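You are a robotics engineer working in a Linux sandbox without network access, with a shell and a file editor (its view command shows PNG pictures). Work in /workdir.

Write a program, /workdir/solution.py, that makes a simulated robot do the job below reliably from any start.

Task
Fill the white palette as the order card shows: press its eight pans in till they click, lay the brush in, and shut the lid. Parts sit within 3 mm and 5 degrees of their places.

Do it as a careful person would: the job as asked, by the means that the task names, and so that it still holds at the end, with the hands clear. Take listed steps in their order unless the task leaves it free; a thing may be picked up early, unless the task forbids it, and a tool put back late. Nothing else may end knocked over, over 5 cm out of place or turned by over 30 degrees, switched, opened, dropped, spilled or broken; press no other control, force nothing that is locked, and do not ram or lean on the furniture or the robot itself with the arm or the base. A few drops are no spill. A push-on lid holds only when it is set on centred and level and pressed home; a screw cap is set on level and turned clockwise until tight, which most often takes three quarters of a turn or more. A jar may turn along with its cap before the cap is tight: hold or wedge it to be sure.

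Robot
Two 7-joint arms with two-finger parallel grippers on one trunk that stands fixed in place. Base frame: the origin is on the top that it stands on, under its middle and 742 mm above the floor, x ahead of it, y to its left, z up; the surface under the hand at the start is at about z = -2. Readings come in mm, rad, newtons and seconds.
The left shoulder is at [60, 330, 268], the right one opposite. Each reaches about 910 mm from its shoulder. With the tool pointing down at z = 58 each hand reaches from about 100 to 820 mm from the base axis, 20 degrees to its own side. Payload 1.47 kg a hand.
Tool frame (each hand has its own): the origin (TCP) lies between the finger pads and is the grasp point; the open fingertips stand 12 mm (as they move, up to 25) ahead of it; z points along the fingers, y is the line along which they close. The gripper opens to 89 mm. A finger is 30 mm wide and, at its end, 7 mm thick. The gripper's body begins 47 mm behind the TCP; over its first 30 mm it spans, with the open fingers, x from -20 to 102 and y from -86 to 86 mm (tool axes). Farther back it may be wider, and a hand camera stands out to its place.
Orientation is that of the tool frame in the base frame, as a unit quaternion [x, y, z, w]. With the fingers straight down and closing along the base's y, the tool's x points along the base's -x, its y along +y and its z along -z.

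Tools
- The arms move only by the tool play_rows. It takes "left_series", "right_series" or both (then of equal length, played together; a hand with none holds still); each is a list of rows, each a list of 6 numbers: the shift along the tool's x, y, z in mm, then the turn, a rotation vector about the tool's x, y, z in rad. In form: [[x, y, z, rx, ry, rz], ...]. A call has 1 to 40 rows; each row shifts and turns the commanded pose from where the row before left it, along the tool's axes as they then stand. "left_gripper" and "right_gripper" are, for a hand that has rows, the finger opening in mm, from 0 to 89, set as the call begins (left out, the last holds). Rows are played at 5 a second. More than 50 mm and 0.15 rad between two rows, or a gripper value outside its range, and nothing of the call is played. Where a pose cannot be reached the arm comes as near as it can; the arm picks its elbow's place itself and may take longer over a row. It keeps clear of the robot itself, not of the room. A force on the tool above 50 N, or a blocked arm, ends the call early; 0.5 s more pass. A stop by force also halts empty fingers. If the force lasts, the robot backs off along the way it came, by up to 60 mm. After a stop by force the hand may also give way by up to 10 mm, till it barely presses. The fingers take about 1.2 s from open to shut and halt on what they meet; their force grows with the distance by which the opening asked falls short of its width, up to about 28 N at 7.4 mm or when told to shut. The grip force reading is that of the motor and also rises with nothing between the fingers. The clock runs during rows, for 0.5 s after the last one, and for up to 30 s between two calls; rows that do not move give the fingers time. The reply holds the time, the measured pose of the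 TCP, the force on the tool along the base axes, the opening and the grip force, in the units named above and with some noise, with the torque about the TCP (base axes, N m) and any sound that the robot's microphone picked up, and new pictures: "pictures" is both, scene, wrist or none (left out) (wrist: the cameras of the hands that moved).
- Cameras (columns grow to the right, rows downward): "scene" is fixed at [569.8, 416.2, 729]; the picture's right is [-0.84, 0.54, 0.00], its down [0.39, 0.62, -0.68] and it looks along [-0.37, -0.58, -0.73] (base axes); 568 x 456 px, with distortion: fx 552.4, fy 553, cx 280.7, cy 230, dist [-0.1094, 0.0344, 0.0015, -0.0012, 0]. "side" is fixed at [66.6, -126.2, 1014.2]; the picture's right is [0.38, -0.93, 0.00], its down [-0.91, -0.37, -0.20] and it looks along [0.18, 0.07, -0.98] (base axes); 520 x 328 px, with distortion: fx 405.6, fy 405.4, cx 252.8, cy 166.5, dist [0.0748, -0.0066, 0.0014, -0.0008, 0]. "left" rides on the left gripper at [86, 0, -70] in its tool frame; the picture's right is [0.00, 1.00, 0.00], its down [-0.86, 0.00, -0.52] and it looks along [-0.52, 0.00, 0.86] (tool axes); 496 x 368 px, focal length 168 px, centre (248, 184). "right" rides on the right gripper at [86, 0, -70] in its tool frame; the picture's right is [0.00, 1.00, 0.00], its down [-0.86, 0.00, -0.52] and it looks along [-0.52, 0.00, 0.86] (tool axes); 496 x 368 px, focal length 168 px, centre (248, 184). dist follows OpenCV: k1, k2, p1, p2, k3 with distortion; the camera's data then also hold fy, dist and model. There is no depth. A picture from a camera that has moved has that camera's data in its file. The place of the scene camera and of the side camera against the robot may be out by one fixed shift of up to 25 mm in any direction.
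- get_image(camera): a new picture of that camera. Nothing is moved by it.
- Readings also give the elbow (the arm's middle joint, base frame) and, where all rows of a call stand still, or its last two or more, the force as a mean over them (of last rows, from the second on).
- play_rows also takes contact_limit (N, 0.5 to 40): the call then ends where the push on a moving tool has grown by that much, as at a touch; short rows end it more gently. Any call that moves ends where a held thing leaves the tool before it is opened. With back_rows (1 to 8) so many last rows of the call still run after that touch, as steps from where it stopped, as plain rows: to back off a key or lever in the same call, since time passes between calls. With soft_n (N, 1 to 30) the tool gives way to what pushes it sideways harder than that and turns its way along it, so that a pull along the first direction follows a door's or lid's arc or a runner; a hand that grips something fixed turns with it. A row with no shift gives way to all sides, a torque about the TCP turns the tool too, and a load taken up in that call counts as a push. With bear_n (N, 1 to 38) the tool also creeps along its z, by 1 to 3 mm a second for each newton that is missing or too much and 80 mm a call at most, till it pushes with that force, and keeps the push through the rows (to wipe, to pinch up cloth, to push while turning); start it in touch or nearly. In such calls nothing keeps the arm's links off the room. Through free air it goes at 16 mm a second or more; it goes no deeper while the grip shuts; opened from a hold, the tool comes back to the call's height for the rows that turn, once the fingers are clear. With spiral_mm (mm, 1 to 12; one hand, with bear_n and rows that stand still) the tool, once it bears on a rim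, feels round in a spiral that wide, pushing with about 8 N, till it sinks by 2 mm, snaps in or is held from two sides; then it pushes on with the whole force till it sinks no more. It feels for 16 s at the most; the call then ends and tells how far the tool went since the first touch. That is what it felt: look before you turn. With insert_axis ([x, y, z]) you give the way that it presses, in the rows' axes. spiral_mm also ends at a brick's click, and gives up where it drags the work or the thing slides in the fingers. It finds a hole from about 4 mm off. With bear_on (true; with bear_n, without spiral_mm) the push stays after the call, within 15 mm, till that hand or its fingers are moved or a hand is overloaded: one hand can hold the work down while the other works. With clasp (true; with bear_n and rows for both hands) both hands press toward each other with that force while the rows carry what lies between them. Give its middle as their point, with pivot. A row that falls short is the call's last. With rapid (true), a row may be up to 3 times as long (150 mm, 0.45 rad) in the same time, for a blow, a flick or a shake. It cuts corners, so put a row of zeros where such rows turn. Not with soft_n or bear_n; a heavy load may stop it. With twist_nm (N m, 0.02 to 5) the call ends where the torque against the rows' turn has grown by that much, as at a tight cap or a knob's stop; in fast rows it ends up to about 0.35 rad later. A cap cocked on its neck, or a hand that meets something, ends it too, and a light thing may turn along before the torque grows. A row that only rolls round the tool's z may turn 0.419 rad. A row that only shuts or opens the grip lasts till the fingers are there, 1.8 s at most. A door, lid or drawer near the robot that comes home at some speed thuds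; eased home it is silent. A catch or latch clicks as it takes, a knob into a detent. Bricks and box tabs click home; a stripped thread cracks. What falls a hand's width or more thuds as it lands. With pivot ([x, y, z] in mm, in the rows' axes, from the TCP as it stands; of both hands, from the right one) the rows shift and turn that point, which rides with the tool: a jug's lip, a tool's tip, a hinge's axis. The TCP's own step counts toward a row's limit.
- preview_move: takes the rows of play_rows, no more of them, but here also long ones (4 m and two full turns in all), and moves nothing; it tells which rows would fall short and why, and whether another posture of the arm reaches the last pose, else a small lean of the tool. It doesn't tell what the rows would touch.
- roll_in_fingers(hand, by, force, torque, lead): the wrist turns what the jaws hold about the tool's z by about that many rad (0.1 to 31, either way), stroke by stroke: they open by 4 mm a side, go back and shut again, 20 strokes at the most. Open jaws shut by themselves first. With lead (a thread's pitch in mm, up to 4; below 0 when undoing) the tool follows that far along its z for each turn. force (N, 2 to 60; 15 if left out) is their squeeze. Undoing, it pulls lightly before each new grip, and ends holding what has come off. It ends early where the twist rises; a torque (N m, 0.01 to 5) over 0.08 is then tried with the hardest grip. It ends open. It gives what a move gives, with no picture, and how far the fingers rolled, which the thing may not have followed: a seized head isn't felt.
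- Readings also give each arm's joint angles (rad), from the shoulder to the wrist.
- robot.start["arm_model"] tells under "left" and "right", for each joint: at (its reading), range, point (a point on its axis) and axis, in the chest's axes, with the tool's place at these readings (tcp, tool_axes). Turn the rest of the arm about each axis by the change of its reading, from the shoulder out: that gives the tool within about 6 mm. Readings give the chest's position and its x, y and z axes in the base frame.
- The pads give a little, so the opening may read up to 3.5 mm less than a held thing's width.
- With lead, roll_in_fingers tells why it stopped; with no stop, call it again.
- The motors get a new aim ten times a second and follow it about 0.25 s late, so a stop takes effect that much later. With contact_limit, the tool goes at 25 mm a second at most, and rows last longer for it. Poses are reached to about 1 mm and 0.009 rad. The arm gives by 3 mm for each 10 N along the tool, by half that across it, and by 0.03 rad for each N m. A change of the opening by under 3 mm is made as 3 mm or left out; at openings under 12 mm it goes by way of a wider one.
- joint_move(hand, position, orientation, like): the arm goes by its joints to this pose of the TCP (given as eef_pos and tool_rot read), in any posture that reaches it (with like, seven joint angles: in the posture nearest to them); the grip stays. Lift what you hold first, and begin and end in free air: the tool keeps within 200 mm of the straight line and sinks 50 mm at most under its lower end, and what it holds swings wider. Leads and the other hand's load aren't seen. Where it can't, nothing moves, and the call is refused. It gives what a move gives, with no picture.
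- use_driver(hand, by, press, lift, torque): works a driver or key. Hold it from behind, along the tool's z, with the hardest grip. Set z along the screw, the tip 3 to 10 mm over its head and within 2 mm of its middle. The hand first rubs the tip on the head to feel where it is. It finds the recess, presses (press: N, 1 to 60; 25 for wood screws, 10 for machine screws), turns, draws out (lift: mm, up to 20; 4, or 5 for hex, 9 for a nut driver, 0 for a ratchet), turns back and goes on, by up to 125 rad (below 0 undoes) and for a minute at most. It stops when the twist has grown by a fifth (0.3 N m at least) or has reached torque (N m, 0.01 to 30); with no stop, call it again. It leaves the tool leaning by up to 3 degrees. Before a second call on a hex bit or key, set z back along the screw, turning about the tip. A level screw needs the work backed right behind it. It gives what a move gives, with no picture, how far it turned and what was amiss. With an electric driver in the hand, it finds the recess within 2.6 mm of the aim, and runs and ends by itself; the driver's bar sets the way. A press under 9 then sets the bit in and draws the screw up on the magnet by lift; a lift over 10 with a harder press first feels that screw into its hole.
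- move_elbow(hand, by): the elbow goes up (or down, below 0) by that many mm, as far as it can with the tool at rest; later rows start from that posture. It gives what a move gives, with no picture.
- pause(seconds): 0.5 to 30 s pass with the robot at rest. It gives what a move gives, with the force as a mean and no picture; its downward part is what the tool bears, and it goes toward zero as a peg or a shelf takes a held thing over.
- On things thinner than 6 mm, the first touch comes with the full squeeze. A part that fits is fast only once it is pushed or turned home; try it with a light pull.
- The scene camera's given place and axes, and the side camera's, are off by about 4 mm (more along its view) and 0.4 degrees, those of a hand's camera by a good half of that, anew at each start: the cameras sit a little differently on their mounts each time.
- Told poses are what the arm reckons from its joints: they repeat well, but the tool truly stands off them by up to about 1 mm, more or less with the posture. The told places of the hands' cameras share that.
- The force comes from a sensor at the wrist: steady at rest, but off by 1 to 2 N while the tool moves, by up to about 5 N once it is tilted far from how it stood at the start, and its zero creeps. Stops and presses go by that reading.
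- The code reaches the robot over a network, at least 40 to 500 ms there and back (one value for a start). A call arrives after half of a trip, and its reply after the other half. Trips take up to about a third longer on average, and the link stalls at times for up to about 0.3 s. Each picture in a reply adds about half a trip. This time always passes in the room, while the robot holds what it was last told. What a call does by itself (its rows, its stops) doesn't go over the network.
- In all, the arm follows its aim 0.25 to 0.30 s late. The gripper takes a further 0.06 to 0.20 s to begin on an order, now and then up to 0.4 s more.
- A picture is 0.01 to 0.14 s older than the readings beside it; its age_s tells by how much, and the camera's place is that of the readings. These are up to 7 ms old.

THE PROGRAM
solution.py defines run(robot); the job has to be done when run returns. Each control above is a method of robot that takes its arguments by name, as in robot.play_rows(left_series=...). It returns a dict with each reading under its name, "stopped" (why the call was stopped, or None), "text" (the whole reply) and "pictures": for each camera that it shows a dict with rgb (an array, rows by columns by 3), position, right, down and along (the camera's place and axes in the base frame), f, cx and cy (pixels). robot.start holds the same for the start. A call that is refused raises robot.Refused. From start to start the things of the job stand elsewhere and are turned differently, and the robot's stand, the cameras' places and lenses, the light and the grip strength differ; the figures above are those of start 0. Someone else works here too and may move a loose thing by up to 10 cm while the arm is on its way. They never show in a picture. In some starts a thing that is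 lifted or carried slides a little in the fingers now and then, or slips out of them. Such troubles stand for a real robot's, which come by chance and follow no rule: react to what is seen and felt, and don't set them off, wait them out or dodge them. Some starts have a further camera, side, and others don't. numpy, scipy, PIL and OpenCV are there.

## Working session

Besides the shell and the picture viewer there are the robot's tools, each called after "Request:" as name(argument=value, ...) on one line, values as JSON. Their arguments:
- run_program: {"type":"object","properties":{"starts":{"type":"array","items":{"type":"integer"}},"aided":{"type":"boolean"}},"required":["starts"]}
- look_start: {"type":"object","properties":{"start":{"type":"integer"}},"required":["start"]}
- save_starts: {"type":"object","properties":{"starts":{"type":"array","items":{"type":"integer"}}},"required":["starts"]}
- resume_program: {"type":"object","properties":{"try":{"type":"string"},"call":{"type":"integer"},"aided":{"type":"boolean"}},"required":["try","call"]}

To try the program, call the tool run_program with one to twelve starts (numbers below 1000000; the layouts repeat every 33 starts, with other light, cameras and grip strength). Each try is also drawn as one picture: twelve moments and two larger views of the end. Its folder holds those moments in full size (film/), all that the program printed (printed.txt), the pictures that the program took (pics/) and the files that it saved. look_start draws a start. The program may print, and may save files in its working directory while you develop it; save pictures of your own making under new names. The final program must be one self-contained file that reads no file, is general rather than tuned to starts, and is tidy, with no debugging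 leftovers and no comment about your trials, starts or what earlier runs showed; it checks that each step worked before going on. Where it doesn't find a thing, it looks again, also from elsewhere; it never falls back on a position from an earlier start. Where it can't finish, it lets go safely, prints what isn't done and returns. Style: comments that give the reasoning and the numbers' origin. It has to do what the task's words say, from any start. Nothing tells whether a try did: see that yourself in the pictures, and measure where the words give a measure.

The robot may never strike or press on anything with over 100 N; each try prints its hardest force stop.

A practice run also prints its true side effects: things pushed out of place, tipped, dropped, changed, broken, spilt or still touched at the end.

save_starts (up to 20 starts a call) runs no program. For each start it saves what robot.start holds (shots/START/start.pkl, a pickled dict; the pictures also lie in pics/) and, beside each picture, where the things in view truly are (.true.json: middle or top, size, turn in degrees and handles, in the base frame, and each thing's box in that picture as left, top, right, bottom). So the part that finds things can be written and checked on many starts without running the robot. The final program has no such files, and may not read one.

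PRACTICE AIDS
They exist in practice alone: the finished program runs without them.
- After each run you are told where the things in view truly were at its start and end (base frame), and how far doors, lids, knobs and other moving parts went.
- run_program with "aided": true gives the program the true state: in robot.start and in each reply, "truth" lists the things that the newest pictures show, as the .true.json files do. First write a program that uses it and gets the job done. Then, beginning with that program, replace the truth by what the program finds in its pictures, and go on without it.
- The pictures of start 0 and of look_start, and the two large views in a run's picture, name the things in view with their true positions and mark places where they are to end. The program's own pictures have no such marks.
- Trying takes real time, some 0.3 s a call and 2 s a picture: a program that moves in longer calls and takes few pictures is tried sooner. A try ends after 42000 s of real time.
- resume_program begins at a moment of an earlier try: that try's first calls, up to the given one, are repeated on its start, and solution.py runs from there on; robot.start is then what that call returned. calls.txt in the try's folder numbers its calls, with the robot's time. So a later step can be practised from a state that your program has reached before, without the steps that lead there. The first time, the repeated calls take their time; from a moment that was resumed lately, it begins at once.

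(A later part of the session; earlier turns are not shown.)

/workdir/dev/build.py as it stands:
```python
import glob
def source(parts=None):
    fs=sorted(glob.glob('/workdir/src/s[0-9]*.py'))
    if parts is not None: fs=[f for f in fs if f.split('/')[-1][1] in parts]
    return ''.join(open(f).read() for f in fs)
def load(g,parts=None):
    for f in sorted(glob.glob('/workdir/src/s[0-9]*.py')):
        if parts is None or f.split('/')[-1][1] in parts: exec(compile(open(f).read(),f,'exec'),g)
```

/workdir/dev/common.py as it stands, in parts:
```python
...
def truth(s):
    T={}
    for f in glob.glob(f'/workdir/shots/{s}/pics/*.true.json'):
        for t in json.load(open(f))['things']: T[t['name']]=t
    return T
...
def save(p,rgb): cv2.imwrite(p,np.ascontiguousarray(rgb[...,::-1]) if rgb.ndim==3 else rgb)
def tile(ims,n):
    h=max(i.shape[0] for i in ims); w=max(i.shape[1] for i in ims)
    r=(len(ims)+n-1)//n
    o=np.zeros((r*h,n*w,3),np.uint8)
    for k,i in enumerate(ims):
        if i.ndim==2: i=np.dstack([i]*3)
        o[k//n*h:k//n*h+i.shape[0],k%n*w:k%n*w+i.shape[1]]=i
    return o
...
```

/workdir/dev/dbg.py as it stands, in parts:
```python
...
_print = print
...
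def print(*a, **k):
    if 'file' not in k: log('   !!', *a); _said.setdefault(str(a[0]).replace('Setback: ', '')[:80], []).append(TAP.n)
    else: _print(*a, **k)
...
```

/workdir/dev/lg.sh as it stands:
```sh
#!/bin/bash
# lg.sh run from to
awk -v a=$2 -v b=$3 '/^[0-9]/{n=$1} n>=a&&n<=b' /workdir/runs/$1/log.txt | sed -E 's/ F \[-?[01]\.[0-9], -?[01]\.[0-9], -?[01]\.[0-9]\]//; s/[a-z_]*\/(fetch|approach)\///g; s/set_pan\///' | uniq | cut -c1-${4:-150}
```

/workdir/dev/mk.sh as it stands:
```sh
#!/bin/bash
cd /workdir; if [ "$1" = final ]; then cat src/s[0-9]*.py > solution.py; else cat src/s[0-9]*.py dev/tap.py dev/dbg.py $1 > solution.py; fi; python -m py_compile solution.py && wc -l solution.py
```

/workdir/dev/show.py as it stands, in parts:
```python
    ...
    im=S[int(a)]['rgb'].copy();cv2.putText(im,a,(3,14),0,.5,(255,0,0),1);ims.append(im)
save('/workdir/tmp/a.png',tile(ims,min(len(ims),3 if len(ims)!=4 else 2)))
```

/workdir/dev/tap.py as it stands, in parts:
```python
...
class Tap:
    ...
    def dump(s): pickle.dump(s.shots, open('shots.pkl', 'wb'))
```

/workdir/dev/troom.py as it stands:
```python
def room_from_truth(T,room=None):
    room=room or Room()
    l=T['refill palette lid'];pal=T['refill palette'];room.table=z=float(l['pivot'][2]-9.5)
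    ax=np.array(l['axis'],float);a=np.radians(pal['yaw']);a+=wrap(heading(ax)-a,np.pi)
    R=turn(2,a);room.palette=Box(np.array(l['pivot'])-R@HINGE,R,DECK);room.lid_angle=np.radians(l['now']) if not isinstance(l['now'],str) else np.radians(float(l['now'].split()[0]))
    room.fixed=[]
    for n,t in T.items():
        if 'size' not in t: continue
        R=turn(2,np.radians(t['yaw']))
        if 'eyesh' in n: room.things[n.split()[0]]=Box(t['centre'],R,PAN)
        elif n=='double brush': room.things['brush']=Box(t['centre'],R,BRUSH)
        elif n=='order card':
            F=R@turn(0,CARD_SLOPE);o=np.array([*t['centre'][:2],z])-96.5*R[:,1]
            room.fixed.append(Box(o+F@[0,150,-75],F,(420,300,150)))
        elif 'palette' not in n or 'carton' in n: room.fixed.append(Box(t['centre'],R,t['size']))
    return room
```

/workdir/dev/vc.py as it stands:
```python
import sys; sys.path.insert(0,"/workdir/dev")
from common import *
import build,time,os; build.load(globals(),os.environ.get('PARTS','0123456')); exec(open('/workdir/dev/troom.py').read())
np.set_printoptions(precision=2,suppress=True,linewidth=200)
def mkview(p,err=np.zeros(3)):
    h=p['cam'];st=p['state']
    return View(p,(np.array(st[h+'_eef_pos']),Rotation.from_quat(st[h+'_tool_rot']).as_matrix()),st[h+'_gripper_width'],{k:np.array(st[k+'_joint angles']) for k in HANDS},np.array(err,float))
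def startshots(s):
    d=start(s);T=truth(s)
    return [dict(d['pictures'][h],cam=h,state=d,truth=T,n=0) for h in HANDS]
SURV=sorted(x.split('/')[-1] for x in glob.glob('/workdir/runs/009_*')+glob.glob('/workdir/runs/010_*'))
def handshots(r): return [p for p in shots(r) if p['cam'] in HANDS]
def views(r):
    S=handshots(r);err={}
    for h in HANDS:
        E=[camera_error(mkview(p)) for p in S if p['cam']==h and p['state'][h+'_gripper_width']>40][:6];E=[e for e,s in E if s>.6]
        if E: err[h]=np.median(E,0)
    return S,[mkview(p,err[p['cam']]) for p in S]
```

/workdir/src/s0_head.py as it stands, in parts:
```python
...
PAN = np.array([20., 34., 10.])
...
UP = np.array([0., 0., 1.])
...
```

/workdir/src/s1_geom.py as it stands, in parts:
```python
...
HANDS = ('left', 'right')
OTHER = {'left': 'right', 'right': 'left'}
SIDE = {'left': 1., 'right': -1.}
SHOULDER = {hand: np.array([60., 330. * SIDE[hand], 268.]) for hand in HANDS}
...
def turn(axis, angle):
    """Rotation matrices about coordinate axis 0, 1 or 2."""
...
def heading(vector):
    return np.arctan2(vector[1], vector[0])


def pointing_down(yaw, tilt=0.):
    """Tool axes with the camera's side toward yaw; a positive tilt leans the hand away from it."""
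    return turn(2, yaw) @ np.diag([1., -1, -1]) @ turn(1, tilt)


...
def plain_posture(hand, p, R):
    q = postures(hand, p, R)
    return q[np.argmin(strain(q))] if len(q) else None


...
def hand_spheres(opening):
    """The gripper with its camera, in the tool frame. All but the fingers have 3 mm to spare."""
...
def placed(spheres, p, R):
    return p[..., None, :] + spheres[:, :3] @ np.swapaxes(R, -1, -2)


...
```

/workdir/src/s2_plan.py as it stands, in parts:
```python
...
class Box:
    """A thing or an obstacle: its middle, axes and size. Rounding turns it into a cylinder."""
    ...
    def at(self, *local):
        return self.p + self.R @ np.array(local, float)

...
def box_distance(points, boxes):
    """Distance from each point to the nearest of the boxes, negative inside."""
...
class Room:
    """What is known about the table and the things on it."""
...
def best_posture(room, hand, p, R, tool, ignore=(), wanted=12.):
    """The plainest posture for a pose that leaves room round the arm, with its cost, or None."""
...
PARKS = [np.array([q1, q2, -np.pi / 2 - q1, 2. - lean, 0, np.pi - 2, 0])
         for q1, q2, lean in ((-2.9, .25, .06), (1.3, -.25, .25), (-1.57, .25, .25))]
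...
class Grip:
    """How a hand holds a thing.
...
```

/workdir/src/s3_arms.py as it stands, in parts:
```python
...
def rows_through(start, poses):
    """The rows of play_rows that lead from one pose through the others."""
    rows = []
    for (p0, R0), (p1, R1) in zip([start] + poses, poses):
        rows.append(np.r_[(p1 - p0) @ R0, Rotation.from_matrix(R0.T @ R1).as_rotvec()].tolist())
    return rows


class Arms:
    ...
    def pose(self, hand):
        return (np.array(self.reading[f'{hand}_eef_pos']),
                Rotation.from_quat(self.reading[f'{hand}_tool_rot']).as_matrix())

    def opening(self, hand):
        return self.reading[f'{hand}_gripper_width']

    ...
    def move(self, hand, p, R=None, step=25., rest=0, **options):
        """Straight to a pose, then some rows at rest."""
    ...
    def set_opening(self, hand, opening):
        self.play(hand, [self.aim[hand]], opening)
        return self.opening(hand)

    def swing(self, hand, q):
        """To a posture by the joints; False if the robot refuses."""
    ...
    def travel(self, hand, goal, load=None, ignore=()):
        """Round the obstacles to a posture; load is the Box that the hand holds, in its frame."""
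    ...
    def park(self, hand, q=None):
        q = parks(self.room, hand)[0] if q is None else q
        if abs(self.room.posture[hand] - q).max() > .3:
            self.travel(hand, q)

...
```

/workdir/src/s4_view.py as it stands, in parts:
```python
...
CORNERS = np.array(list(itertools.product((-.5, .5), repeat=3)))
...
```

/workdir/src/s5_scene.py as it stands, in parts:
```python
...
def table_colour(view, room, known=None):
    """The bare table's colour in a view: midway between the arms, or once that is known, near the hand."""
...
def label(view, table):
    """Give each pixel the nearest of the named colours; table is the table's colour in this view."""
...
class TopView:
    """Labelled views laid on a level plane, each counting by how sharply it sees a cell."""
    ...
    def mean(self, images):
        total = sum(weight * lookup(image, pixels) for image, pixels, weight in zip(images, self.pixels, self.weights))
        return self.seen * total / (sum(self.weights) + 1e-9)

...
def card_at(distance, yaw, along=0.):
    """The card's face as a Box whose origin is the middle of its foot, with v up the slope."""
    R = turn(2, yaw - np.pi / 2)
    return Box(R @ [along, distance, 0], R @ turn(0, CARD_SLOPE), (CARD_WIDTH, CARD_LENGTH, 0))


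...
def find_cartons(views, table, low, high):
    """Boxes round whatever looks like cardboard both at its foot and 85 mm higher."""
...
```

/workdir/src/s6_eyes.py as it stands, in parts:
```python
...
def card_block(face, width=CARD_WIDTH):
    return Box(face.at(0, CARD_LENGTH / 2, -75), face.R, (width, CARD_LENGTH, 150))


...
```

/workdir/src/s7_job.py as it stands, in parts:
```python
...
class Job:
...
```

```bash
cd /workdir && cat > tmp/g2.py <<'EOF'
exec(open('/workdir/dev/vc.py').read())
import re
D=pickle.load(open('/workdir/runs/016_start53/guard.pkl','rb'));c=SHOULDER['left']*[1,1,0]
C=[];K=[]
for spin,az,op,tilt,z,P,t,q in D:
    m=re.search(r"would fall short: row ([\d, to]+) \(row (\d+): ([^;]*);",t)
    if not m or 'body' not in m[3]: continue
    k=int(m[2])-1;p,R=P[k];p=(p+P[k-1][0])/2;tool=hand_spheres(op)[:32]
    if spin==0: continue
    C.append(placed(tool,p-c,R));K.append((round(np.degrees(spin)),round(np.degrees(az)),op,tilt,z))
C=np.array(C);r=tool[:,3]
def B(x0,x1,y0,y1,z0,z1,rd=0): return Box(((x0+x1)/2,(y0+y1)/2,(z0+z1)/2),np.eye(3),(x1-x0,y1-y0,z1-z0),rd)
def model(x): return [B(-x[0],x[0],-x[0],x[0],-10,x[1],np.clip(x[2],0,x[0])),B(x[3],0,-40,x[4],x[5],x[6],max(x[7],0)),B(-x[8],x[8],-x[8],x[8],0,250,x[8])]
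f=lambda x:(box_distance(C,model(x))-r).min(1)
rng=np.random.default_rng(0);best=None
for i in range(40):
    s=least_squares(f,np.array([62,90,20,-88,45,25,85,5,55])+rng.normal(0,6,9),loss='soft_l1')
    if best is None or s.cost<best.cost: best=s
print(best.x,best.cost,np.percentile(f(best.x),[0,5,25,50,75,95,100]))
print([(k,round(e,1)) for k,e in zip(K,f(best.x)) if abs(e)>3.5])
EOF
python tmp/g2.py
```

```text
[ 62.26  98.24  30.52 -92.57  62.01  31.55  92.53  61.42  63.54] 256.3532984584482 [-9.29 -5.23 -1.09  0.15  0.94  5.09  8.95]
[((90, 60, 80, 0.9, 100), np.float64(3.7)), ((90, 110, 34, 0.9, 100), np.float64(-4.0)), ((90, 110, 80, 0.9, 100), np.float64(-5.2)), ((90, 175, 80, 0.55, 30), np.float64(4.1)), ((90, 175, 80, 0.9, 100), np.float64(6.7)), ((180, 60, 34, 0.55, 30), np.float64(-7.9)), ((180, 60, 34, 0.7, 30), np.float64(-9.3)), ((180, 60, 34, 0.9, 30), np.float64(-4.8)), ((180, 60, 34, 0.9, 100), np.float64(-4.8)), ((180, 60, 80, 0.55, 30), np.float64(7.2)), ((180, 60, 80, 0.7, 30), np.float64(7.0)), ((180, 60, 80, 0.9, 30), np.float64(8.9)), ((180, 60, 80, 0.7, 60), np.float64(8.9)), ((180, 110, 34, 0.55, 30), np.float64(-6.7)), ((180, 110, 34, 0.7, 30), np.float64(-8.2)), ((180, 175, 80, 0.55, 30), np.float64(5.2)), ((180, 175, 80, 0.7, 30), np.float64(3.6)), ((180, 175, 80, 0.9, 30), np.float64(5.1)), ((180, 175, 80, 0.7, 60), np.float64(5.1)), ((-90, 60, 80, 0.9, 100), np.float64(3.7)), ((-90, 110, 34, 0.9, 100), np.float64(-4.0)), ((-90, 110, 80, 0.9, 100), np.float64(-5.2)), ((-90, 175, 80, 0.55, 30), np.float64(4.1)), ((-90, 175, 80, 0.9, 100), np.float64(6.7)), ((45, 60, 34, 0.55, 30), np.float64(-6.2)), ((45, 60, 34, 0.7, 30), np.float64(-3.8)), ((45, 60, 80, 0.55, 30), np.float64(3.6)), ((45, 60, 80, 0.9, 100), np.float64(6.7)), ((45, 110, 34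, 0.55, 30), np.float64(-5.8)), ((45, 110, 34, 0.7, 30), np.float64(-3.5)), ((45, 110, 34, 0.9, 100), np.float64(-5.4)), ((45, 175, 80, 0.9, 100), np.float64(3.9)), ((-135, 60, 34, 0.7, 30), np.float64(-3.8)), ((-135, 60, 80, 0.55, 30), np.float64(3.6)), ((-135, 60, 80, 0.9, 100), np.float64(6.7)), ((-135, 110, 34, 0.55, 30), np.float64(-5.8)), ((-135, 110, 34, 0.7, 30), np.float64(-3.5)), ((-135, 110, 34, 0.9, 100), np.float64(-5.4)), ((-135, 175, 80, 0.9, 100), np.float64(3.9))]
```

```bash
cd /workdir && cat > dev/x_base2.py <<'EOF'

def _run(robot):
    job=Job(robot);arms=job.arms;room=job.room;out=[];hand='left';room.table=-1.
    for h in HANDS:
        if arms.pose(h)[0][2] < 315: arms.move(h, np.r_[arms.aim[h][0][:2], 320], step=45)
    room.fixed = [card_block(card_at(400, 0), 900), Box((400, 0, 50), np.eye(3), (700, 1800, 130))]
    arms.park(OTHER[hand]);c=SHOULDER[hand]*[1,1,0];e=turn(2,np.radians(143))[:,0]
    for quarter,sg in ((2,1),(0,-1),(1,1),(3,-1),(3,1)):
      for dyaw in (0,-.2):
        pan=Box((-21,391,4),turn(2,np.radians(-27)+dyaw),PAN)
        p,R=Grip(quarter,sg*.62,0,False).pose(pan);f=best_posture(room,hand,p+60*e+60*UP,R,hand_spheres(60))
        if f is None: print('no posture',quarter,sg);continue
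        try: arms.travel(hand,f[0])
        except Setback: print('no way',quarter,sg);continue
        for play in (0,8,14):
            arms.set_opening(hand,PAN[1-quarter%2]+play)
            for tilt,shift in itertools.product((.45,.55,.65,.8) if sg>0 else (.45,.55,.62),(0,5,-5)):
                p,R=Grip(quarter,sg*tilt,shift,False).pose(pan)
                for wn,way in (('z',-R[:,2]),('flat',e*.85+.5*UP)):
                    P=[(p+d*way,R) for d in range(40,0,-4)]+[(p-d*UP,R) for d in (0,3,8)]
                    t=robot.preview_move(**{hand+'_series':rows_through(arms.aim[hand],P)})['text']
                    out.append((quarter,dyaw,play,sg*tilt,shift,wn,P,t))
    pickle.dump(out,open('guard.pkl','wb'))
EOF
dev/mk.sh dev/x_base2.py; cat > tmp/g3.py <<'EOF'
import re,pickle,glob
D=pickle.load(open(sorted(glob.glob('/workdir/runs/*/guard.pkl'))[-1],'rb'));last=None
for quarter,dyaw,play,tilt,shift,wn,P,t in D:
    key=(quarter,dyaw,play)
    if key!=last: print('\n',key,end=' ');last=key
    if shift==0 and wn=='z': print(' [%.2f]'%tilt,end='')
    m=re.search(r"would fall short: row ([\d, to]+) \(row (\d+): ([^;]*);",t)
    print(('ok' if not m else m[2]+('' if 'body' in m[3] else m[3][:6])),end='/' if wn=='z' else ' ')
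EOF
```

```text
2024 solution.py
```

Request:
run_program(starts=[53], aided=true)

```text
start 53: the program ran to its end; ended at 198 s after 443 calls; force stops 0; side effects: none; picture: runs/017_start53/film.png
truly, at the start (base frame, mm): refill palette middle [205.0, 140.0, 5.0], turned 95.0 degrees; double brush middle [256.0, -227.0, 5.0], turned -143.0 degrees; white eyeshadow pan middle [60.0, 67.0, 4.0], turned -95.0 degrees; pink eyeshadow pan middle [177.0, 455.0, 4.0], turned 140.0 degrees; gold eyeshadow pan middle [214.0, 367.0, 4.0], turned -39.0 degrees; orange eyeshadow pan middle [387.0, 260.0, 4.0], turned 146.0 degrees; teal eyeshadow pan middle [329.0, 525.0, 4.0], turned -55.0 degrees; brown eyeshadow pan middle [346.0, 32.0, 4.0], turned 111.0 degrees; purple eyeshadow pan middle [101.0, 122.0, 4.0], turned -174.0 degrees; black eyeshadow pan middle [-21.0, 391.0, 4.0], turned -27.0 degrees; order card middle [574.0, 165.0, 132.0], turned -87.0 degrees; carton of brushes middle [548.0, -192.0, 44.0], turned -72.0 degrees; green eyeshadow pan middle [268.0, -4.0, 4.0], turned -81.0 degrees; carton of empty palettes middle [449.0, 713.0, 54.0], turned -87.0 degrees; brush stand middle [257.0, -116.0, 6.0], turned 7.0 degrees; blue eyeshadow pan middle [151.0, 385.0, 4.0], turned -84.0 degrees
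truly, at the end (base frame, mm): refill palette middle [205.0, 140.0, 5.0], turned 95.0 degrees; double brush middle [256.0, -227.0, 5.0], turned -143.0 degrees; white eyeshadow pan middle [60.0, 67.0, 4.0], turned -95.0 degrees; pink eyeshadow pan middle [177.0, 455.0, 4.0], turned 140.0 degrees; gold eyeshadow pan middle [214.0, 367.0, 4.0], turned -39.0 degrees; orange eyeshadow pan middle [387.0, 260.0, 4.0], turned 146.0 degrees; teal eyeshadow pan middle [329.0, 525.0, 4.0], turned -55.0 degrees; brown eyeshadow pan middle [346.0, 32.0, 4.0], turned 111.0 degrees; purple eyeshadow pan middle [101.0, 122.0, 4.0], turned -174.0 degrees; blue eyeshadow pan middle [151.0, 385.0, 4.0], turned -84.0 degrees; refill palette lid middle [125.0, 132.0, 42.0], turned to 125.8 degrees (shut 0.0, open 135.0)
truly, parts that move: refill palette lid turns from 0 (shut) to 135 (open) degrees: 125.8 at the start, 125.8 to 125.8 on the way, 125.8 at the end
no posture [2, 2, 2, 2];
time 191.8 cpu 6
```

```bash
cd /workdir && python tmp/g3.py
```

```text
 (1, 0, 0)  [0.45]1/1 1/1 1/1  [0.55]1/1 1/1 1/1  [0.65]1/1 1/1 1/1  [0.80]1/1 1/1 1/1 
 (1, 0, 8)  [0.45]1/1 1/1 1/1  [0.55]1/1 1/1 1/1  [0.65]1/1 1/1 1/1  [0.80]1/1 1/1 1/1 
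 (1, 0, 14)  [0.45]1/1 1/1 1/1  [0.55]1/1 1/1 1/1  [0.65]1/1 1/1 1/1  [0.80]1/1 1/1 1/1 
 (1, -0.2, 0)  [0.45]1joint /1joint  1joint /1joint  1joint /1joint   [0.55]1/1 1/1 1/1  [0.65]1/1 1/1 1/1  [0.80]1/1 1/1 1/1 
 (1, -0.2, 8)  [0.45]1joint /1joint  1joint /1joint  1joint /1joint   [0.55]1/1 1/1 1/1  [0.65]1/1 1/1 1/1  [0.80]1/1 1/1 1/1 
 (1, -0.2, 14)  [0.45]1joint /1joint  1joint /1joint  1joint /1joint   [0.55]1/1 1/1 1/1  [0.65]1/1 1/1 1/1  [0.80]1/1 1/1 1/1 
 (3, 0, 0)  [-0.45]1/1 1/1 1/1  [-0.55]1/1 1/1 1/1  [-0.62]1/1 1/1 1/1 
 (3, 0, 8)  [-0.45]1/1 1/1 1/1  [-0.55]1/1 1/1 1/1  [-0.62]1/1 1/1 1/1 
 (3, 0, 14)  [-0.45]1/1 1/1 1/1  [-0.55]1/1 1/1 1/1  [-0.62]1/1 1/1 1/1 
 (3, -0.2, 0)  [-0.45]1joint /1joint  1joint /1joint  1joint /1joint   [-0.55]1/1 1/1 1/1  [-0.62]1/1 1/1 1/1 
 (3, -0.2, 8)  [-0.45]1joint /1joint  1joint /1joint  1joint /1joint   [-0.55]1/1 1/1 1/1  [-0.62]1/1 1/1 1/1 
 (3, -0.2, 14)  [-0.45]1joint /1joint  1joint /1joint  1joint /1joint   [-0.55]1/1 1/1 1/1  [-0.62]1/1 1/1 1/1 
 (3, 0, 0)  [0.45]1/4 1/5 1joint /1joint   [0.55]2/6 4/7 1/4  [0.65]3/7 5/9 2/6  [0.80]5/10 7/11 3/9 
 (3, 0, 8)  [0.45]1/3 1/5 1joint /1joint   [0.55]1/5 2/7 1/3  [0.65]1/7 3/9 1/5  [0.80]3/9 5/10 2/8 
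 (3, 0, 14)  [0.45]1/3 1/4 1joint /1joint   [0.55]1/5 1/7 1/3  [0.65]1/7 1/8 1/5  [0.80]2/8 3/8 1/7 
 (3, -0.2, 0)  [0.45]1/1joint  1/1joint  1/1joint   [0.55]1/1 1/1 1/1  [0.65]1/2 2/4 1/1  [0.80]3/5 4/6 1/3 
 (3, -0.2, 8)  [0.45]1/1joint  1/1joint  1/1joint   [0.55]1/1 1/1 1/1  [0.65]1/1 1/3 1/1  [0.80]1/4 2/6 1/2 
 (3, -0.2, 14)  [0.45]1/1joint  1/1joint  1/1joint   [0.55]1/1 1/1 1/1  [0.65]1/1 1/2 1/1  [0.80]1/3 1/5 1/1 
```

```bash
cd /workdir && sed -i 's/Box((400, 0, 50), np.eye(3), (700, 1800, 130))/Box((480, 0, 50), np.eye(3), (700, 1800, 130))/; s/((2,1),(0,-1),(1,1),(3,-1),(3,1))/((2,1),(0,-1),(0,1),(2,-1))/; s/for dyaw in (0,-.2)/for dyaw in (0,-.2,.2)/' dev/x_base2.py && dev/mk.sh dev/x_base2.py && python - <<'EOF'
exec(open('/workdir/dev/vc.py').read())
room=Room();room.posture={h:PARKS[0] for h in HANDS};room.fixed=[Box((480, 0, 50), np.eye(3), (700, 1800, 130))];e=turn(2,np.radians(143))[:,0]
for quarter,sg in ((2,1),(0,-1),(0,1),(2,-1)):
    pan=Box((-21,391,4),turn(2,np.radians(-27)),PAN)
    p,R=Grip(quarter,sg*.62,0,False).pose(pan);print(quarter,sg,R[:,2],best_posture(room,'left',p+60*e+60*UP,R,hand_spheres(60)))
EOF
```

```text
2024 solution.py
2 1 [-0.52  0.26 -0.81] None
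0 -1 [-0.52  0.26 -0.81] None
0 1 [ 0.52 -0.26 -0.81] (array([-1.68, -0.39, -0.93,  2.75, -0.2 ,  1.27, -2.82]), np.float64(0.8757280172435299))
2 -1 [ 0.52 -0.26 -0.81] (array([-2.62, -0.24,  0.05,  2.75,  0.07,  1.25,  0.05]), np.float64(0.003628878853587889))
```

Request:
run_program(starts=[53], aided=true)

```text
start 53: the program ran to its end; ended at 172 s after 416 calls; force stops 0; side effects: none; picture: runs/018_start53/film.png
truly, at the start (base frame, mm): refill palette middle [205.0, 140.0, 5.0], turned 95.0 degrees; double brush middle [256.0, -227.0, 5.0], turned -143.0 degrees; white eyeshadow pan middle [60.0, 67.0, 4.0], turned -95.0 degrees; pink eyeshadow pan middle [177.0, 455.0, 4.0], turned 140.0 degrees; gold eyeshadow pan middle [214.0, 367.0, 4.0], turned -39.0 degrees; orange eyeshadow pan middle [387.0, 260.0, 4.0], turned 146.0 degrees; teal eyeshadow pan middle [329.0, 525.0, 4.0], turned -55.0 degrees; brown eyeshadow pan middle [346.0, 32.0, 4.0], turned 111.0 degrees; purple eyeshadow pan middle [101.0, 122.0, 4.0], turned -174.0 degrees; black eyeshadow pan middle [-21.0, 391.0, 4.0], turned -27.0 degrees; order card middle [574.0, 165.0, 132.0], turned -87.0 degrees; carton of brushes middle [548.0, -192.0, 44.0], turned -72.0 degrees; green eyeshadow pan middle [268.0, -4.0, 4.0], turned -81.0 degrees; carton of empty palettes middle [449.0, 713.0, 54.0], turned -87.0 degrees; brush stand middle [257.0, -116.0, 6.0], turned 7.0 degrees; blue eyeshadow pan middle [151.0, 385.0, 4.0], turned -84.0 degrees
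truly, at the end (base frame, mm): refill palette middle [205.0, 140.0, 5.0], turned 95.0 degrees; double brush middle [256.0, -227.0, 5.0], turned -143.0 degrees; white eyeshadow pan middle [60.0, 67.0, 4.0], turned -95.0 degrees; pink eyeshadow pan middle [177.0, 455.0, 4.0], turned 140.0 degrees; gold eyeshadow pan middle [214.0, 367.0, 4.0], turned -39.0 degrees; orange eyeshadow pan middle [387.0, 260.0, 4.0], turned 146.0 degrees; teal eyeshadow pan middle [329.0, 525.0, 4.0], turned -55.0 degrees; brown eyeshadow pan middle [346.0, 32.0, 4.0], turned 111.0 degrees; purple eyeshadow pan middle [101.0, 122.0, 4.0], turned -174.0 degrees; black eyeshadow pan middle [-21.0, 391.0, 4.0], turned -27.0 degrees; blue eyeshadow pan middle [151.0, 385.0, 4.0], turned -84.0 degrees; refill palette lid middle [125.0, 132.0, 42.0], turned to 125.8 degrees (shut 0.0, open 135.0)
truly, parts that move: refill palette lid turns from 0 (shut) to 135 (open) degrees: 125.8 at the start, 125.8 to 125.8 on the way, 125.8 at the end
no posture [2, 2, 2, 2, '..6'];
time 167.3 cpu 7
```

```bash
cd /workdir && python tmp/g3.py
```

```text
 (0, 0, 0)  [0.45]1/5 1/6 1/3  [0.55]6/8 8/10 3/7  [0.65]7/11 ok/ok 5/9  [0.80]ok/ok ok/ok 7/9 
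 (0, 0, 8)  [0.45]1/5 1/6 1/3  [0.55]6/8 8/10 3/7  [0.65]7/11 ok/ok 5/9  [0.80]ok/ok ok/ok 7/9 
 (0, 0, 14)  [0.45]1/5 1/6 1/3  [0.55]6/8 8/10 3/7  [0.65]7/11 ok/ok 5/8  [0.80]ok/ok ok/ok 7/9 
 (0, -0.2, 0)  [0.45]1/3 1/4 1/1  [0.55]6/8 9/8 4/7  [0.65]ok/ok ok/ok 7/10  [0.80]ok/ok ok/ok 10/ok 
 (0, -0.2, 8)  [0.45]1/3 1/4 1/1  [0.55]6/8 9/8 4/7  [0.65]ok/ok ok/ok 7/10  [0.80]ok/ok ok/ok ok/ok 
 (0, -0.2, 14)  [0.45]1/3 1/4 1/1  [0.55]6/8 9/8 4/7  [0.65]ok/ok ok/ok 7/10  [0.80]ok/ok ok/ok ok/ok 
 (0, 0.2, 0)  [0.45]1/6 1/7 1/5  [0.55]4/9 6/10 2/7  [0.65]5/10 7/ok 3/8  [0.80]7/11joint  ok/ok 5/7 
 (0, 0.2, 8)  [0.45]1/6 1/7 1/5  [0.55]3/9 6/10 1/7  [0.65]5/9 7/ok 3/6  [0.80]7/10 ok/ok 5/7 
 (0, 0.2, 14)  [0.45]1/6 1/7 1/5  [0.55]3/8 6/10 1/6  [0.65]5/9 7/11 3/6  [0.80]7/9 8/ok 5/6 
 (2, 0, 0)  [-0.45]5/11 2/9 ok/ok  [-0.55]6/11 4/9 ok/ok  [-0.62]7/11 5/9 ok/ok 
 (2, 0, 8)  [-0.45]5/11 2/9 ok/ok  [-0.55]6/11 4/9 ok/ok  [-0.62]7/11 5/9 ok/ok 
 (2, 0, 14)  [-0.45]5/11 2/9 ok/ok  [-0.55]6/11 4/9 ok/ok  [-0.62]7/11 5/9 ok/ok 
 (2, -0.2, 0)  [-0.45]ok/ok 4/11 ok/ok  [-0.55]ok/ok 6/11 ok/ok  [-0.62]ok/ok 6/11 ok/ok 
 (2, -0.2, 8)  [-0.45]ok/ok 5/11 ok/ok  [-0.55]ok/ok 6/11 ok/ok  [-0.62]ok/ok 7/11 ok/ok 
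 (2, -0.2, 14)  [-0.45]ok/ok 5/11 ok/ok  [-0.55]ok/ok 6/11 ok/ok  [-0.62]ok/ok 7/11 ok/ok 
 (2, 0.2, 0)  [-0.45]2/10 1/8 5/11  [-0.55]4/9 2/7 6/11  [-0.62]5/10 3/8 7/ok 
 (2, 0.2, 8)  [-0.45]2/9 1/7 5/11  [-0.55]4/9 1/7 6/11  [-0.62]4/9 2/7 7/11 
 (2, 0.2, 14)  [-0.45]2/9 1/7 4/11  [-0.55]3/8 1/6 6/11  [-0.62]4/9 2/6 6/11 
```

```bash
cd /workdir && cat > tmp/g4.py <<'EOF'
exec(open('/workdir/dev/vc.py').read())
import re
c=SHOULDER['left']*[1,1,0];C=[];K=[];OK=[]
pat=r"would fall short: row ([\d, to]+) \(row (\d+): ([^;]*);"
for spin,az,op,tilt,z,P,t,q in pickle.load(open('/workdir/runs/016_start53/guard.pkl','rb')):
    m=re.search(pat,t)
    if not m or 'body' not in m[3] or spin==0: continue
    k=int(m[2])-1;p,R=P[k];p=(p+P[k-1][0])/2;C.append(placed(hand_spheres(op)[:32],p-c,R));K.append((round(np.degrees(spin)),round(np.degrees(az)),op,tilt,z))
n1=len(C)
for quarter,dyaw,play,tilt,shift,wn,P,t in pickle.load(open('/workdir/runs/018_start53/guard.pkl','rb')):
    m=re.search(pat,t);tool=hand_spheres(34+play)[:32]
    if 0<tilt<.6: continue
    if not m: OK.append(np.array([placed(tool,p-c,R) for p,R in P]));continue
    k=int(m[2])-1
    if k==0 or 'body' not in m[3]: continue
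    p,R=P[k];p=(p+P[k-1][0])/2;C.append(placed(tool,p-c,R));K.append((quarter,dyaw,play,tilt,shift,wn))
C=np.array(C);r=tool[:,3];OK=np.array(OK)
def model(x): return [Box((0,0,0),np.eye(3),(x[0],x[0],2*x[1]),min(x[2],x[0]/2)),Box((x[3],0,x[4]),np.eye(3),(x[5],x[6],x[7]),np.clip(x[8],0,min(x[5],x[6])/2))]
f=lambda x:(box_distance(C,model(x))-r).min(1)
rng=np.random.default_rng(0);best=None
for i in range(20):
    s=least_squares(f,np.array([125,95,30,-50,60,85,90,60,30])+rng.normal(0,6,9),loss='soft_l1')
    if best is None or s.cost<best.cost: best=s
for x in (best.x,np.round(best.x)):
    print(x,best.cost,np.percentile(f(x)[:n1],[0,5,25,50,75,95,100]),np.percentile(f(x)[n1:],[0,5,25,50,75,95,100]),np.percentile((box_distance(OK,model(x))-r).min((1,2)),[0,25,50,75,100]))
EOF
python tmp/g4.py
```

```text
[124.5  122.5   30.94 -39.71  60.92 104.24 115.62  54.86  52.12] 353.04230485022936 [-10.67  -6.3   -1.2    0.22   1.02   3.81   9.04] [-2.76 -1.91 -0.63  0.06  0.47  1.54  2.56] [-0.48  2.12  3.    5.99  8.09]
[125. 123.  31. -40.  61. 104. 116.  55.  52.] 353.04230485022936 [-10.93  -6.6   -1.39  -0.23   0.74   3.6    8.75] [-3.01 -2.12 -0.92 -0.17  0.23  1.33  2.3 ] [-0.57  1.88  2.83  5.76  7.92]
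```

Request:
save_starts(starts=[40,41,42,43,44,45,46,47,48,49,50,51,52,53,54,55,56,57,58,59])

```text
shots/40: start.pkl, pics/000_scene.true.json, pics/000_right.true.json, pics/000_left.true.json, pics/000_side.true.json
shots/41: start.pkl, pics/000_scene.true.json, pics/000_right.true.json, pics/000_left.true.json, pics/000_side.true.json
shots/42: start.pkl, pics/000_scene.true.json, pics/000_right.true.json, pics/000_left.true.json, pics/000_side.true.json
shots/43: start.pkl, pics/000_scene.true.json, pics/000_right.true.json, pics/000_left.true.json, pics/000_side.true.json
shots/44: start.pkl, pics/000_scene.true.json, pics/000_right.true.json, pics/000_left.true.json, pics/000_side.true.json
shots/45: start.pkl, pics/000_scene.true.json, pics/000_right.true.json, pics/000_left.true.json, pics/000_side.true.json
shots/46: start.pkl, pics/000_scene.true.json, pics/000_right.true.json, pics/000_left.true.json, pics/000_side.true.json
shots/47: start.pkl, pics/000_scene.true.json, pics/000_right.true.json, pics/000_left.true.json, pics/000_side.true.json
shots/48: start.pkl, pics/000_scene.true.json, pics/000_right.true.json, pics/000_left.true.json, pics/000_side.true.json
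shots/49: start.pkl, pics/000_scene.true.json, pics/000_right.true.json, pics/000_left.true.json, pics/000_side.true.json
shots/50: start.pkl, pics/000_scene.true.json, pics/000_right.true.json, pics/000_left.true.json, pics/000_side.true.json
shots/51: start.pkl, pics/000_scene.true.json, pics/000_right.true.json, pics/000_left.true.json, pics/000_side.true.json
shots/52: start.pkl, pics/000_scene.true.json, pics/000_right.true.json, pics/000_left.true.json, pics/000_side.true.json
shots/53: start.pkl, pics/000_scene.true.json, pics/000_right.true.json, pics/000_left.true.json, pics/000_side.true.json
shots/54: start.pkl, pics/000_scene.true.json, pics/000_right.true.json, pics/000_left.true.json, pics/000_side.true.json
shots/55: start.pkl, pics/000_scene.true.json, pics/000_right.true.json, pics/000_left.true.json, pics/000_side.true.json
shots/56: start.pkl, pics/000_scene.true.json, pics/000_right.true.json, pics/000_left.true.json, pics/000_side.true.json
shots/57: start.pkl, pics/000_scene.true.json, pics/000_right.true.json, pics/000_left.true.json, pics/000_side.true.json
shots/58: start.pkl, pics/000_scene.true.json, pics/000_right.true.json, pics/000_left.true.json, pics/000_side.true.json
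shots/59: start.pkl, pics/000_scene.true.json, pics/000_right.true.json, pics/000_left.true.json, pics/000_side.true.json
```

Request:
save_starts(starts=[60,61,62,63,64,65,66,67,68,69,70,71,72,73,74,75,76,77,78,79])

```text
shots/60: start.pkl, pics/000_scene.true.json, pics/000_right.true.json, pics/000_left.true.json, pics/000_side.true.json
shots/61: start.pkl, pics/000_scene.true.json, pics/000_right.true.json, pics/000_left.true.json, pics/000_side.true.json
shots/62: start.pkl, pics/000_scene.true.json, pics/000_right.true.json, pics/000_left.true.json, pics/000_side.true.json
shots/63: start.pkl, pics/000_scene.true.json, pics/000_right.true.json, pics/000_left.true.json, pics/000_side.true.json
shots/64: start.pkl, pics/000_scene.true.json, pics/000_right.true.json, pics/000_left.true.json, pics/000_side.true.json
shots/65: start.pkl, pics/000_scene.true.json, pics/000_right.true.json, pics/000_left.true.json, pics/000_side.true.json
shots/66: start.pkl, pics/000_scene.true.json, pics/000_right.true.json, pics/000_left.true.json, pics/000_side.true.json
shots/67: start.pkl, pics/000_scene.true.json, pics/000_right.true.json, pics/000_left.true.json, pics/000_side.true.json
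shots/68: start.pkl, pics/000_scene.true.json, pics/000_right.true.json, pics/000_left.true.json, pics/000_side.true.json
shots/69: start.pkl, pics/000_scene.true.json, pics/000_right.true.json, pics/000_left.true.json, pics/000_side.true.json
shots/70: start.pkl, pics/000_scene.true.json, pics/000_right.true.json, pics/000_left.true.json, pics/000_side.true.json
shots/71: start.pkl, pics/000_scene.true.json, pics/000_right.true.json, pics/000_left.true.json, pics/000_side.true.json
shots/72: start.pkl, pics/000_scene.true.json, pics/000_right.true.json, pics/000_left.true.json, pics/000_side.true.json
shots/73: start.pkl, pics/000_scene.true.json, pics/000_right.true.json, pics/000_left.true.json, pics/000_side.true.json
shots/74: start.pkl, pics/000_scene.true.json, pics/000_right.true.json, pics/000_left.true.json, pics/000_side.true.json
shots/75: start.pkl, pics/000_scene.true.json, pics/000_right.true.json, pics/000_left.true.json, pics/000_side.true.json
shots/76: start.pkl, pics/000_scene.true.json, pics/000_right.true.json, pics/000_left.true.json, pics/000_side.true.json
shots/77: start.pkl, pics/000_scene.true.json, pics/000_right.true.json, pics/000_left.true.json, pics/000_side.true.json
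shots/78: start.pkl, pics/000_scene.true.json, pics/000_right.true.json, pics/000_left.true.json, pics/000_side.true.json
shots/79: start.pkl, pics/000_scene.true.json, pics/000_right.true.json, pics/000_left.true.json, pics/000_side.true.json
```

Request:
save_starts(starts=[80,81,82,83,84,85,86,87,88,89,90,91,92,93,94,95,96,97,98])

```text
shots/80: start.pkl, pics/000_scene.true.json, pics/000_right.true.json, pics/000_left.true.json, pics/000_side.true.json
shots/81: start.pkl, pics/000_scene.true.json, pics/000_right.true.json, pics/000_left.true.json, pics/000_side.true.json
shots/82: start.pkl, pics/000_scene.true.json, pics/000_right.true.json, pics/000_left.true.json, pics/000_side.true.json
shots/83: start.pkl, pics/000_scene.true.json, pics/000_right.true.json, pics/000_left.true.json, pics/000_side.true.json
shots/84: start.pkl, pics/000_scene.true.json, pics/000_right.true.json, pics/000_left.true.json, pics/000_side.true.json
shots/85: start.pkl, pics/000_scene.true.json, pics/000_right.true.json, pics/000_left.true.json, pics/000_side.true.json
shots/86: start.pkl, pics/000_scene.true.json, pics/000_right.true.json, pics/000_left.true.json, pics/000_side.true.json
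shots/87: start.pkl, pics/000_scene.true.json, pics/000_right.true.json, pics/000_left.true.json, pics/000_side.true.json
shots/88: start.pkl, pics/000_scene.true.json, pics/000_right.true.json, pics/000_left.true.json, pics/000_side.true.json
shots/89: start.pkl, pics/000_scene.true.json, pics/000_right.true.json, pics/000_left.true.json, pics/000_side.true.json
shots/90: start.pkl, pics/000_scene.true.json, pics/000_right.true.json, pics/000_left.true.json, pics/000_side.true.json
shots/91: start.pkl, pics/000_scene.true.json, pics/000_right.true.json, pics/000_left.true.json, pics/000_side.true.json
shots/92: start.pkl, pics/000_scene.true.json, pics/000_right.true.json, pics/000_left.true.json, pics/000_side.true.json
shots/93: start.pkl, pics/000_scene.true.json, pics/000_right.true.json, pics/000_left.true.json, pics/000_side.true.json
shots/94: start.pkl, pics/000_scene.true.json, pics/000_right.true.json, pics/000_left.true.json, pics/000_side.true.json
shots/95: start.pkl, pics/000_scene.true.json, pics/000_right.true.json, pics/000_left.true.json, pics/000_side.true.json
shots/96: start.pkl, pics/000_scene.true.json, pics/000_right.true.json, pics/000_left.true.json, pics/000_side.true.json
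shots/97: start.pkl, pics/000_scene.true.json, pics/000_right.true.json, pics/000_left.true.json, pics/000_side.true.json
shots/98: start.pkl, pics/000_scene.true.json, pics/000_right.true.json, pics/000_left.true.json, pics/000_side.true.json
```

```bash
cd /workdir && cat >> dev/common.py <<'EOF'
def layout(s):
    T={}
    for k in (s+66,s+33,s): T.update(truth(k))
    return T
EOF
cat > dev/sv.py <<'EOF'
exec(open('/workdir/dev/vc.py').read())
def survey_views(r):
    S=[p for p in handshots(r) if 'tour' in p['tag']] or [p for p in handshots(r) if p['n']>0 and p['state'][p['cam']+'_eef_pos'][0]>50]
    room=Room();V=[]
    for h in HANDS:
        P=[p for p in S if p['cam']==h][:6];W=[mkview(p) for p in P];E,sh=map(np.array,zip(*map(camera_error,W)));off=np.median(E[sh>=.8*sh.max()],0)
        K=table_colour(min(W,key=lambda v:np.hypot(*v.p[:2])),room)
        for p in P: v=mkview(p,off);label(v,table_colour(v,room,K));V.append(v)
    return S,V
EOF
cat > tmp/c.py <<'EOF'
exec(open('/workdir/dev/sv.py').read())
ims=[];LOW=np.array([150,-900])
for r in sorted(x.split('/')[-1] for x in glob.glob('/workdir/runs/015*'))+['013_start35','012_start0']:
    S,V=survey_views(r);s=int(r.split('start')[1]);T={**layout(s%33),**S[-1]['truth']};TR=room_from_truth(T)
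    C=find_cartons(V,TR.table,(250,-900),(720,900))
    top=TopView(V,TR.table,LOW,(720,900),3.);im=np.dstack([top.mean([v.rgb[...,k].copy() for v in V]) for k in range(3)]).astype(np.uint8)
    for B,col in((C,(255,0,0)),(TR.fixed+list(TR.things.values()),(0,0,255))):
        for b in B: cv2.polylines(im,[((np.array([b.at(*(b.size*c))[:2] for c in CORNERS[[0,2,6,4]]])-LOW)/3).astype(np.int32)],True,col,1)
    cv2.putText(im,str(s),(2,12),0,.4,(255,255,255));ims.append(im)
save('/workdir/tmp/a.png',tile(ims,8))
EOF
python tmp/c.py; python - <<'EOF'
exec(open('/workdir/dev/vc.py').read())
for s in range(33):
    T=layout(s);o=[]
    for n,t in T.items():
        if 'carton' in n or 'cup' in n:
            b=Box(t['centre'],turn(2,np.radians(t['yaw'])),t['size'])
            d=sorted((round(float(box_distance(np.array(x['centre']),[b]))),m.split()[0]) for m,x in T.items() if (' pan' in m or 'double' in m) and 'blue' not in m and 'green' not in m)
            if d[0][0]<170: o.append((n[10:15],[x for x in d if x[0]<170]))
    if o: print(s,o)
EOF
```

```text
2 [('empty', [(110, 'gold'), (147, 'teal')])]
4 [('empty', [(140, 'pink')])]
6 [('empty', [(111, 'teal')]), ('brush', [(93, 'purple'), (164, 'double')])]
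7 [('brush', [(145, 'white')])]
9 [('empty', [(99, 'pink'), (163, 'black')]), ('brush', [(149, 'brown')])]
10 [('brush', [(89, 'double')]), ('empty', [(167, 'teal')])]
11 [('brush', [(94, 'purple')])]
12 [('empty', [(97, 'black'), (155, 'teal')])]
13 [('brush', [(107, 'white')]), ('empty', [(160, 'gold')])]
15 [('brush', [(151, 'brown')])]
17 [('brush', [(116, 'white')])]
18 [('empty', [(92, 'teal')])]
19 [('brush', [(65, 'double')])]
20 [('empty', [(68, 'teal')])]
21 [('empty', [(143, 'teal')]), ('brush', [(127, 'brown')])]
22 [('empty', [(105, 'gold')]), ('brush', [(70, 'double')])]
24 [('empty', [(132, 'teal'), (156, 'black')]), ('brush', [(105, 'double')])]
25 [('empty', [(149, 'gold'), (155, 'teal')])]
27 [('brush', [(116, 'double')])]
28 [('brush', [(112, 'brown')]), ('empty', [(155, 'gold')])]
29 [('empty', [(123, 'gold')])]
30 [('brush', [(121, 'brown')])]
31 [('brush', [(67, 'double'), (154, 'brown'), (167, 'purple')])]
32 [('empty', [(126, 'black'), (146, 'pink')])]
```

View /workdir/tmp/a.png

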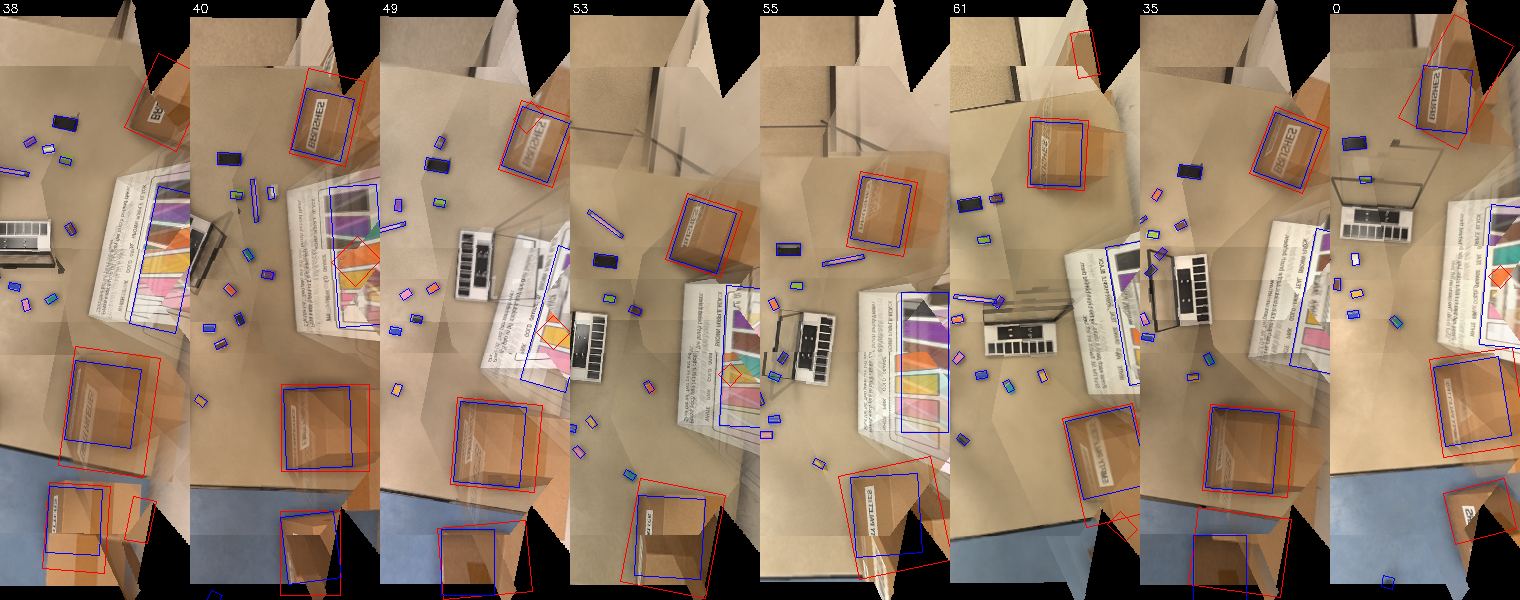

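```bash
cd /workdir && dev/lg.sh 015_start55 20 45 170; cat > dev/x_tilt.py <<'EOF'

def _run(robot):
    job=Job(robot);arms=job.arms;room=job.room
    hand=[h for h in HANDS if 30<arms.opening(h)<36][0];s=SIDE[hand]
    arms.move(hand, np.r_[arms.aim[hand][0][:2], 250], step=45)
    p=np.array([250,-50*s,260.]);yaw=heading(p-SHOULDER[hand])
    def go(q,n=1):
        a=room.posture[hand]
        for k in range(1,n+1):
            t=arms.reading['time']
            if not arms.swing(hand,a+(q-a)*k/n): return 'REF%d'%k
        return 'ok%.1f'%(arms.reading['time']-t)
    Q=lambda t,y=0:plain_posture(hand,p,pointing_down(yaw+y,t))
    _print('start',go(Q(0),4),Q(0))
    for t in (.2,.3,.4,.5,.7,1.):
        _print('tilt',t,go(Q(t)),go(Q(0),4))
    for t in (.1,.15,.2,.25,.35,.6):
        q=Q(t);o=[]
        for a,b in ((-2.8,2.8),(-1.57,1.57),(-.8,.8),(-.4,.4)):
            qa,qb=q.copy(),q.copy();qa[6]=a;qb[6]=b
            o+=[(go(qa,6),go(qb))]
        _print('spin',t,o,arms.opening(hand))
EOF
dev/mk.sh dev/x_tilt.py
```

```text
20 36.7 survey/survey/tour/travel/swing l [309.7, 339.9, 249.9] w 89.0 [-0.04 -0.81  0.    2.64  0.    1.32 -1.61]
21 survey/survey/tour get_image l
22 40.7 survey/survey/tour/travel/swing l [199.6, 520.0, 249.7] w 89.0 [-0.93 -0.87 -0.    2.67 -0.    1.35  0.64]
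23 survey/survey/tour get_image l
   # palette [311.98 141.71  -0.48] -263.28 moved [-0.61  1.48  4.52] err [0.4 1.7 2. ]
   # lid seen 127 125.8
   # notice brush:2:2 stand:2:2 white:2:4 pink:2:1 gold:2:3 orange:2:1 teal:2:2 brown:2:2 purple:2:1 black:2:2 blue:2:0 green:2:1
   # plan white c0.00 l q2 t0.00 s4 final open48 lid 127 0.3s
   # plan pink c2.13 l q2 t0.45 s0 ASIDE open48 lid 127 1.4s
   # plan gold c1.00 l q2 t-0.25 s0 final open48 lid 127 0.7s
   # plan orange c1.00 l q2 t0.00 s4 final open48 lid 100 0.6s
   # plan teal c3.13 r q3 t0.25 s0 ASIDE open34 lid 100 0.9s
   # plan brown c3.03 l q2 t-0.45 s0 ASIDE open48 lid 127 2.6s
   # plan purple c0.36 l q0 t0.00 s4 final open48 lid 127 0.3s
   # plan black c3.46 l q2 t0.00 s0 ASIDE open48 lid 46 1.2s
   # plan white c0.00 l q2 t0.00 s4 final open48 lid 127 0.2s
24 57.9 approach/set_opening l [199.7, 519.9, 249.7] w 47.7
25 60.4 approach/travel/swing l [400.2, 221.6, 191.6] w 47.7 [ 0.32 -0.34 -0.01  2.49 -0.01  0.99  0.78]
26 62.7 approach/travel/swing l [67.5, -119.7, 66.9] w 47.7 [ 1.5   0.2   0.05  2.31 -0.02  0.64  0.93]
27 lies_as_planned get_image l
   # notice white:2:2
   # plan white c0.00 l q2 t0.00 s4 final open48 lid 127 0.2s
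28 65.1 approach/travel/swing l [64.0, -121.4, 67.6] w 47.7 [ 1.47  0.2   0.1   2.31 -0.04  0.64  0.63]
29 lies_as_planned get_image l
30 66.7 pick/descend l [64.1, -121.3, 67.6] w 47.7
31 69.4 pick/descend/touch l [63.7, -121.7, 33.0] w 47.7
32 72.2 pick/descend/touch l [63.4, -121.7, 21.5] w 47.7 TOUCH
33 73.4 pick l [63.3, -121.7, 25.7] w 47.7
34 75.1 pick/set_opening l [63.3, -122.0, 26.0] w 33.9
35 76.8 pick l [63.4, -121.2, 67.4] w 33.9
36 79.9 travel/swing l [344.5, 57.1, 72.9] w 33.9 [ 0.96  0.03 -0.19  2.52  0.01  0.59  2.44]
37 hover get_image l
   # palette [313.88 142.38  -2.56] -263.58 moved [ 0.44 -1.96 -2.09] err [ 1.1 -0.3 -0.1]
   # held white shift -0.25 [344.  61.  50.] err [-1.3 -0.8  0.2] 0deg tilt 0
38 81.6 insert/descend l [342.4, 56.6, 72.8] w 33.9
39 84.2 insert/descend/touch l [341.9, 57.1, 38.7] w 33.9
40 86.2 insert/descend/touch l [342.3, 56.8, 34.8] w 33.9 TOUCH
41 insert get_image l
   # palette [313.79 142.32  -2.03] -263.54 moved [-0.05  0.09  0.53] err [ 1.  -0.2  0.5]
   # held white shift 0.95 [342.  60.  11.] err [-0.1 -1.1 -1. ] 0deg tilt 0
42 88.1 insert/feel_into_well l [345.8, 58.1, 37.0] w 33.9
43 91.0 insert/feel_into_well/touch l [346.0, 58.4, 31.7] w 33.9 TOUCH
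   # feel white True tries 1 at tool xyz [0.15 0.06 3.1 ] target [345.96  58.25  34.8 ]
44 92.4 insert/release/set_opening l [345.9, 58.5, 31.6] w 41.3
45 93.5 press_pan l [345.7, 58.4, 43.8] w 41.3
2023 solution.py
```

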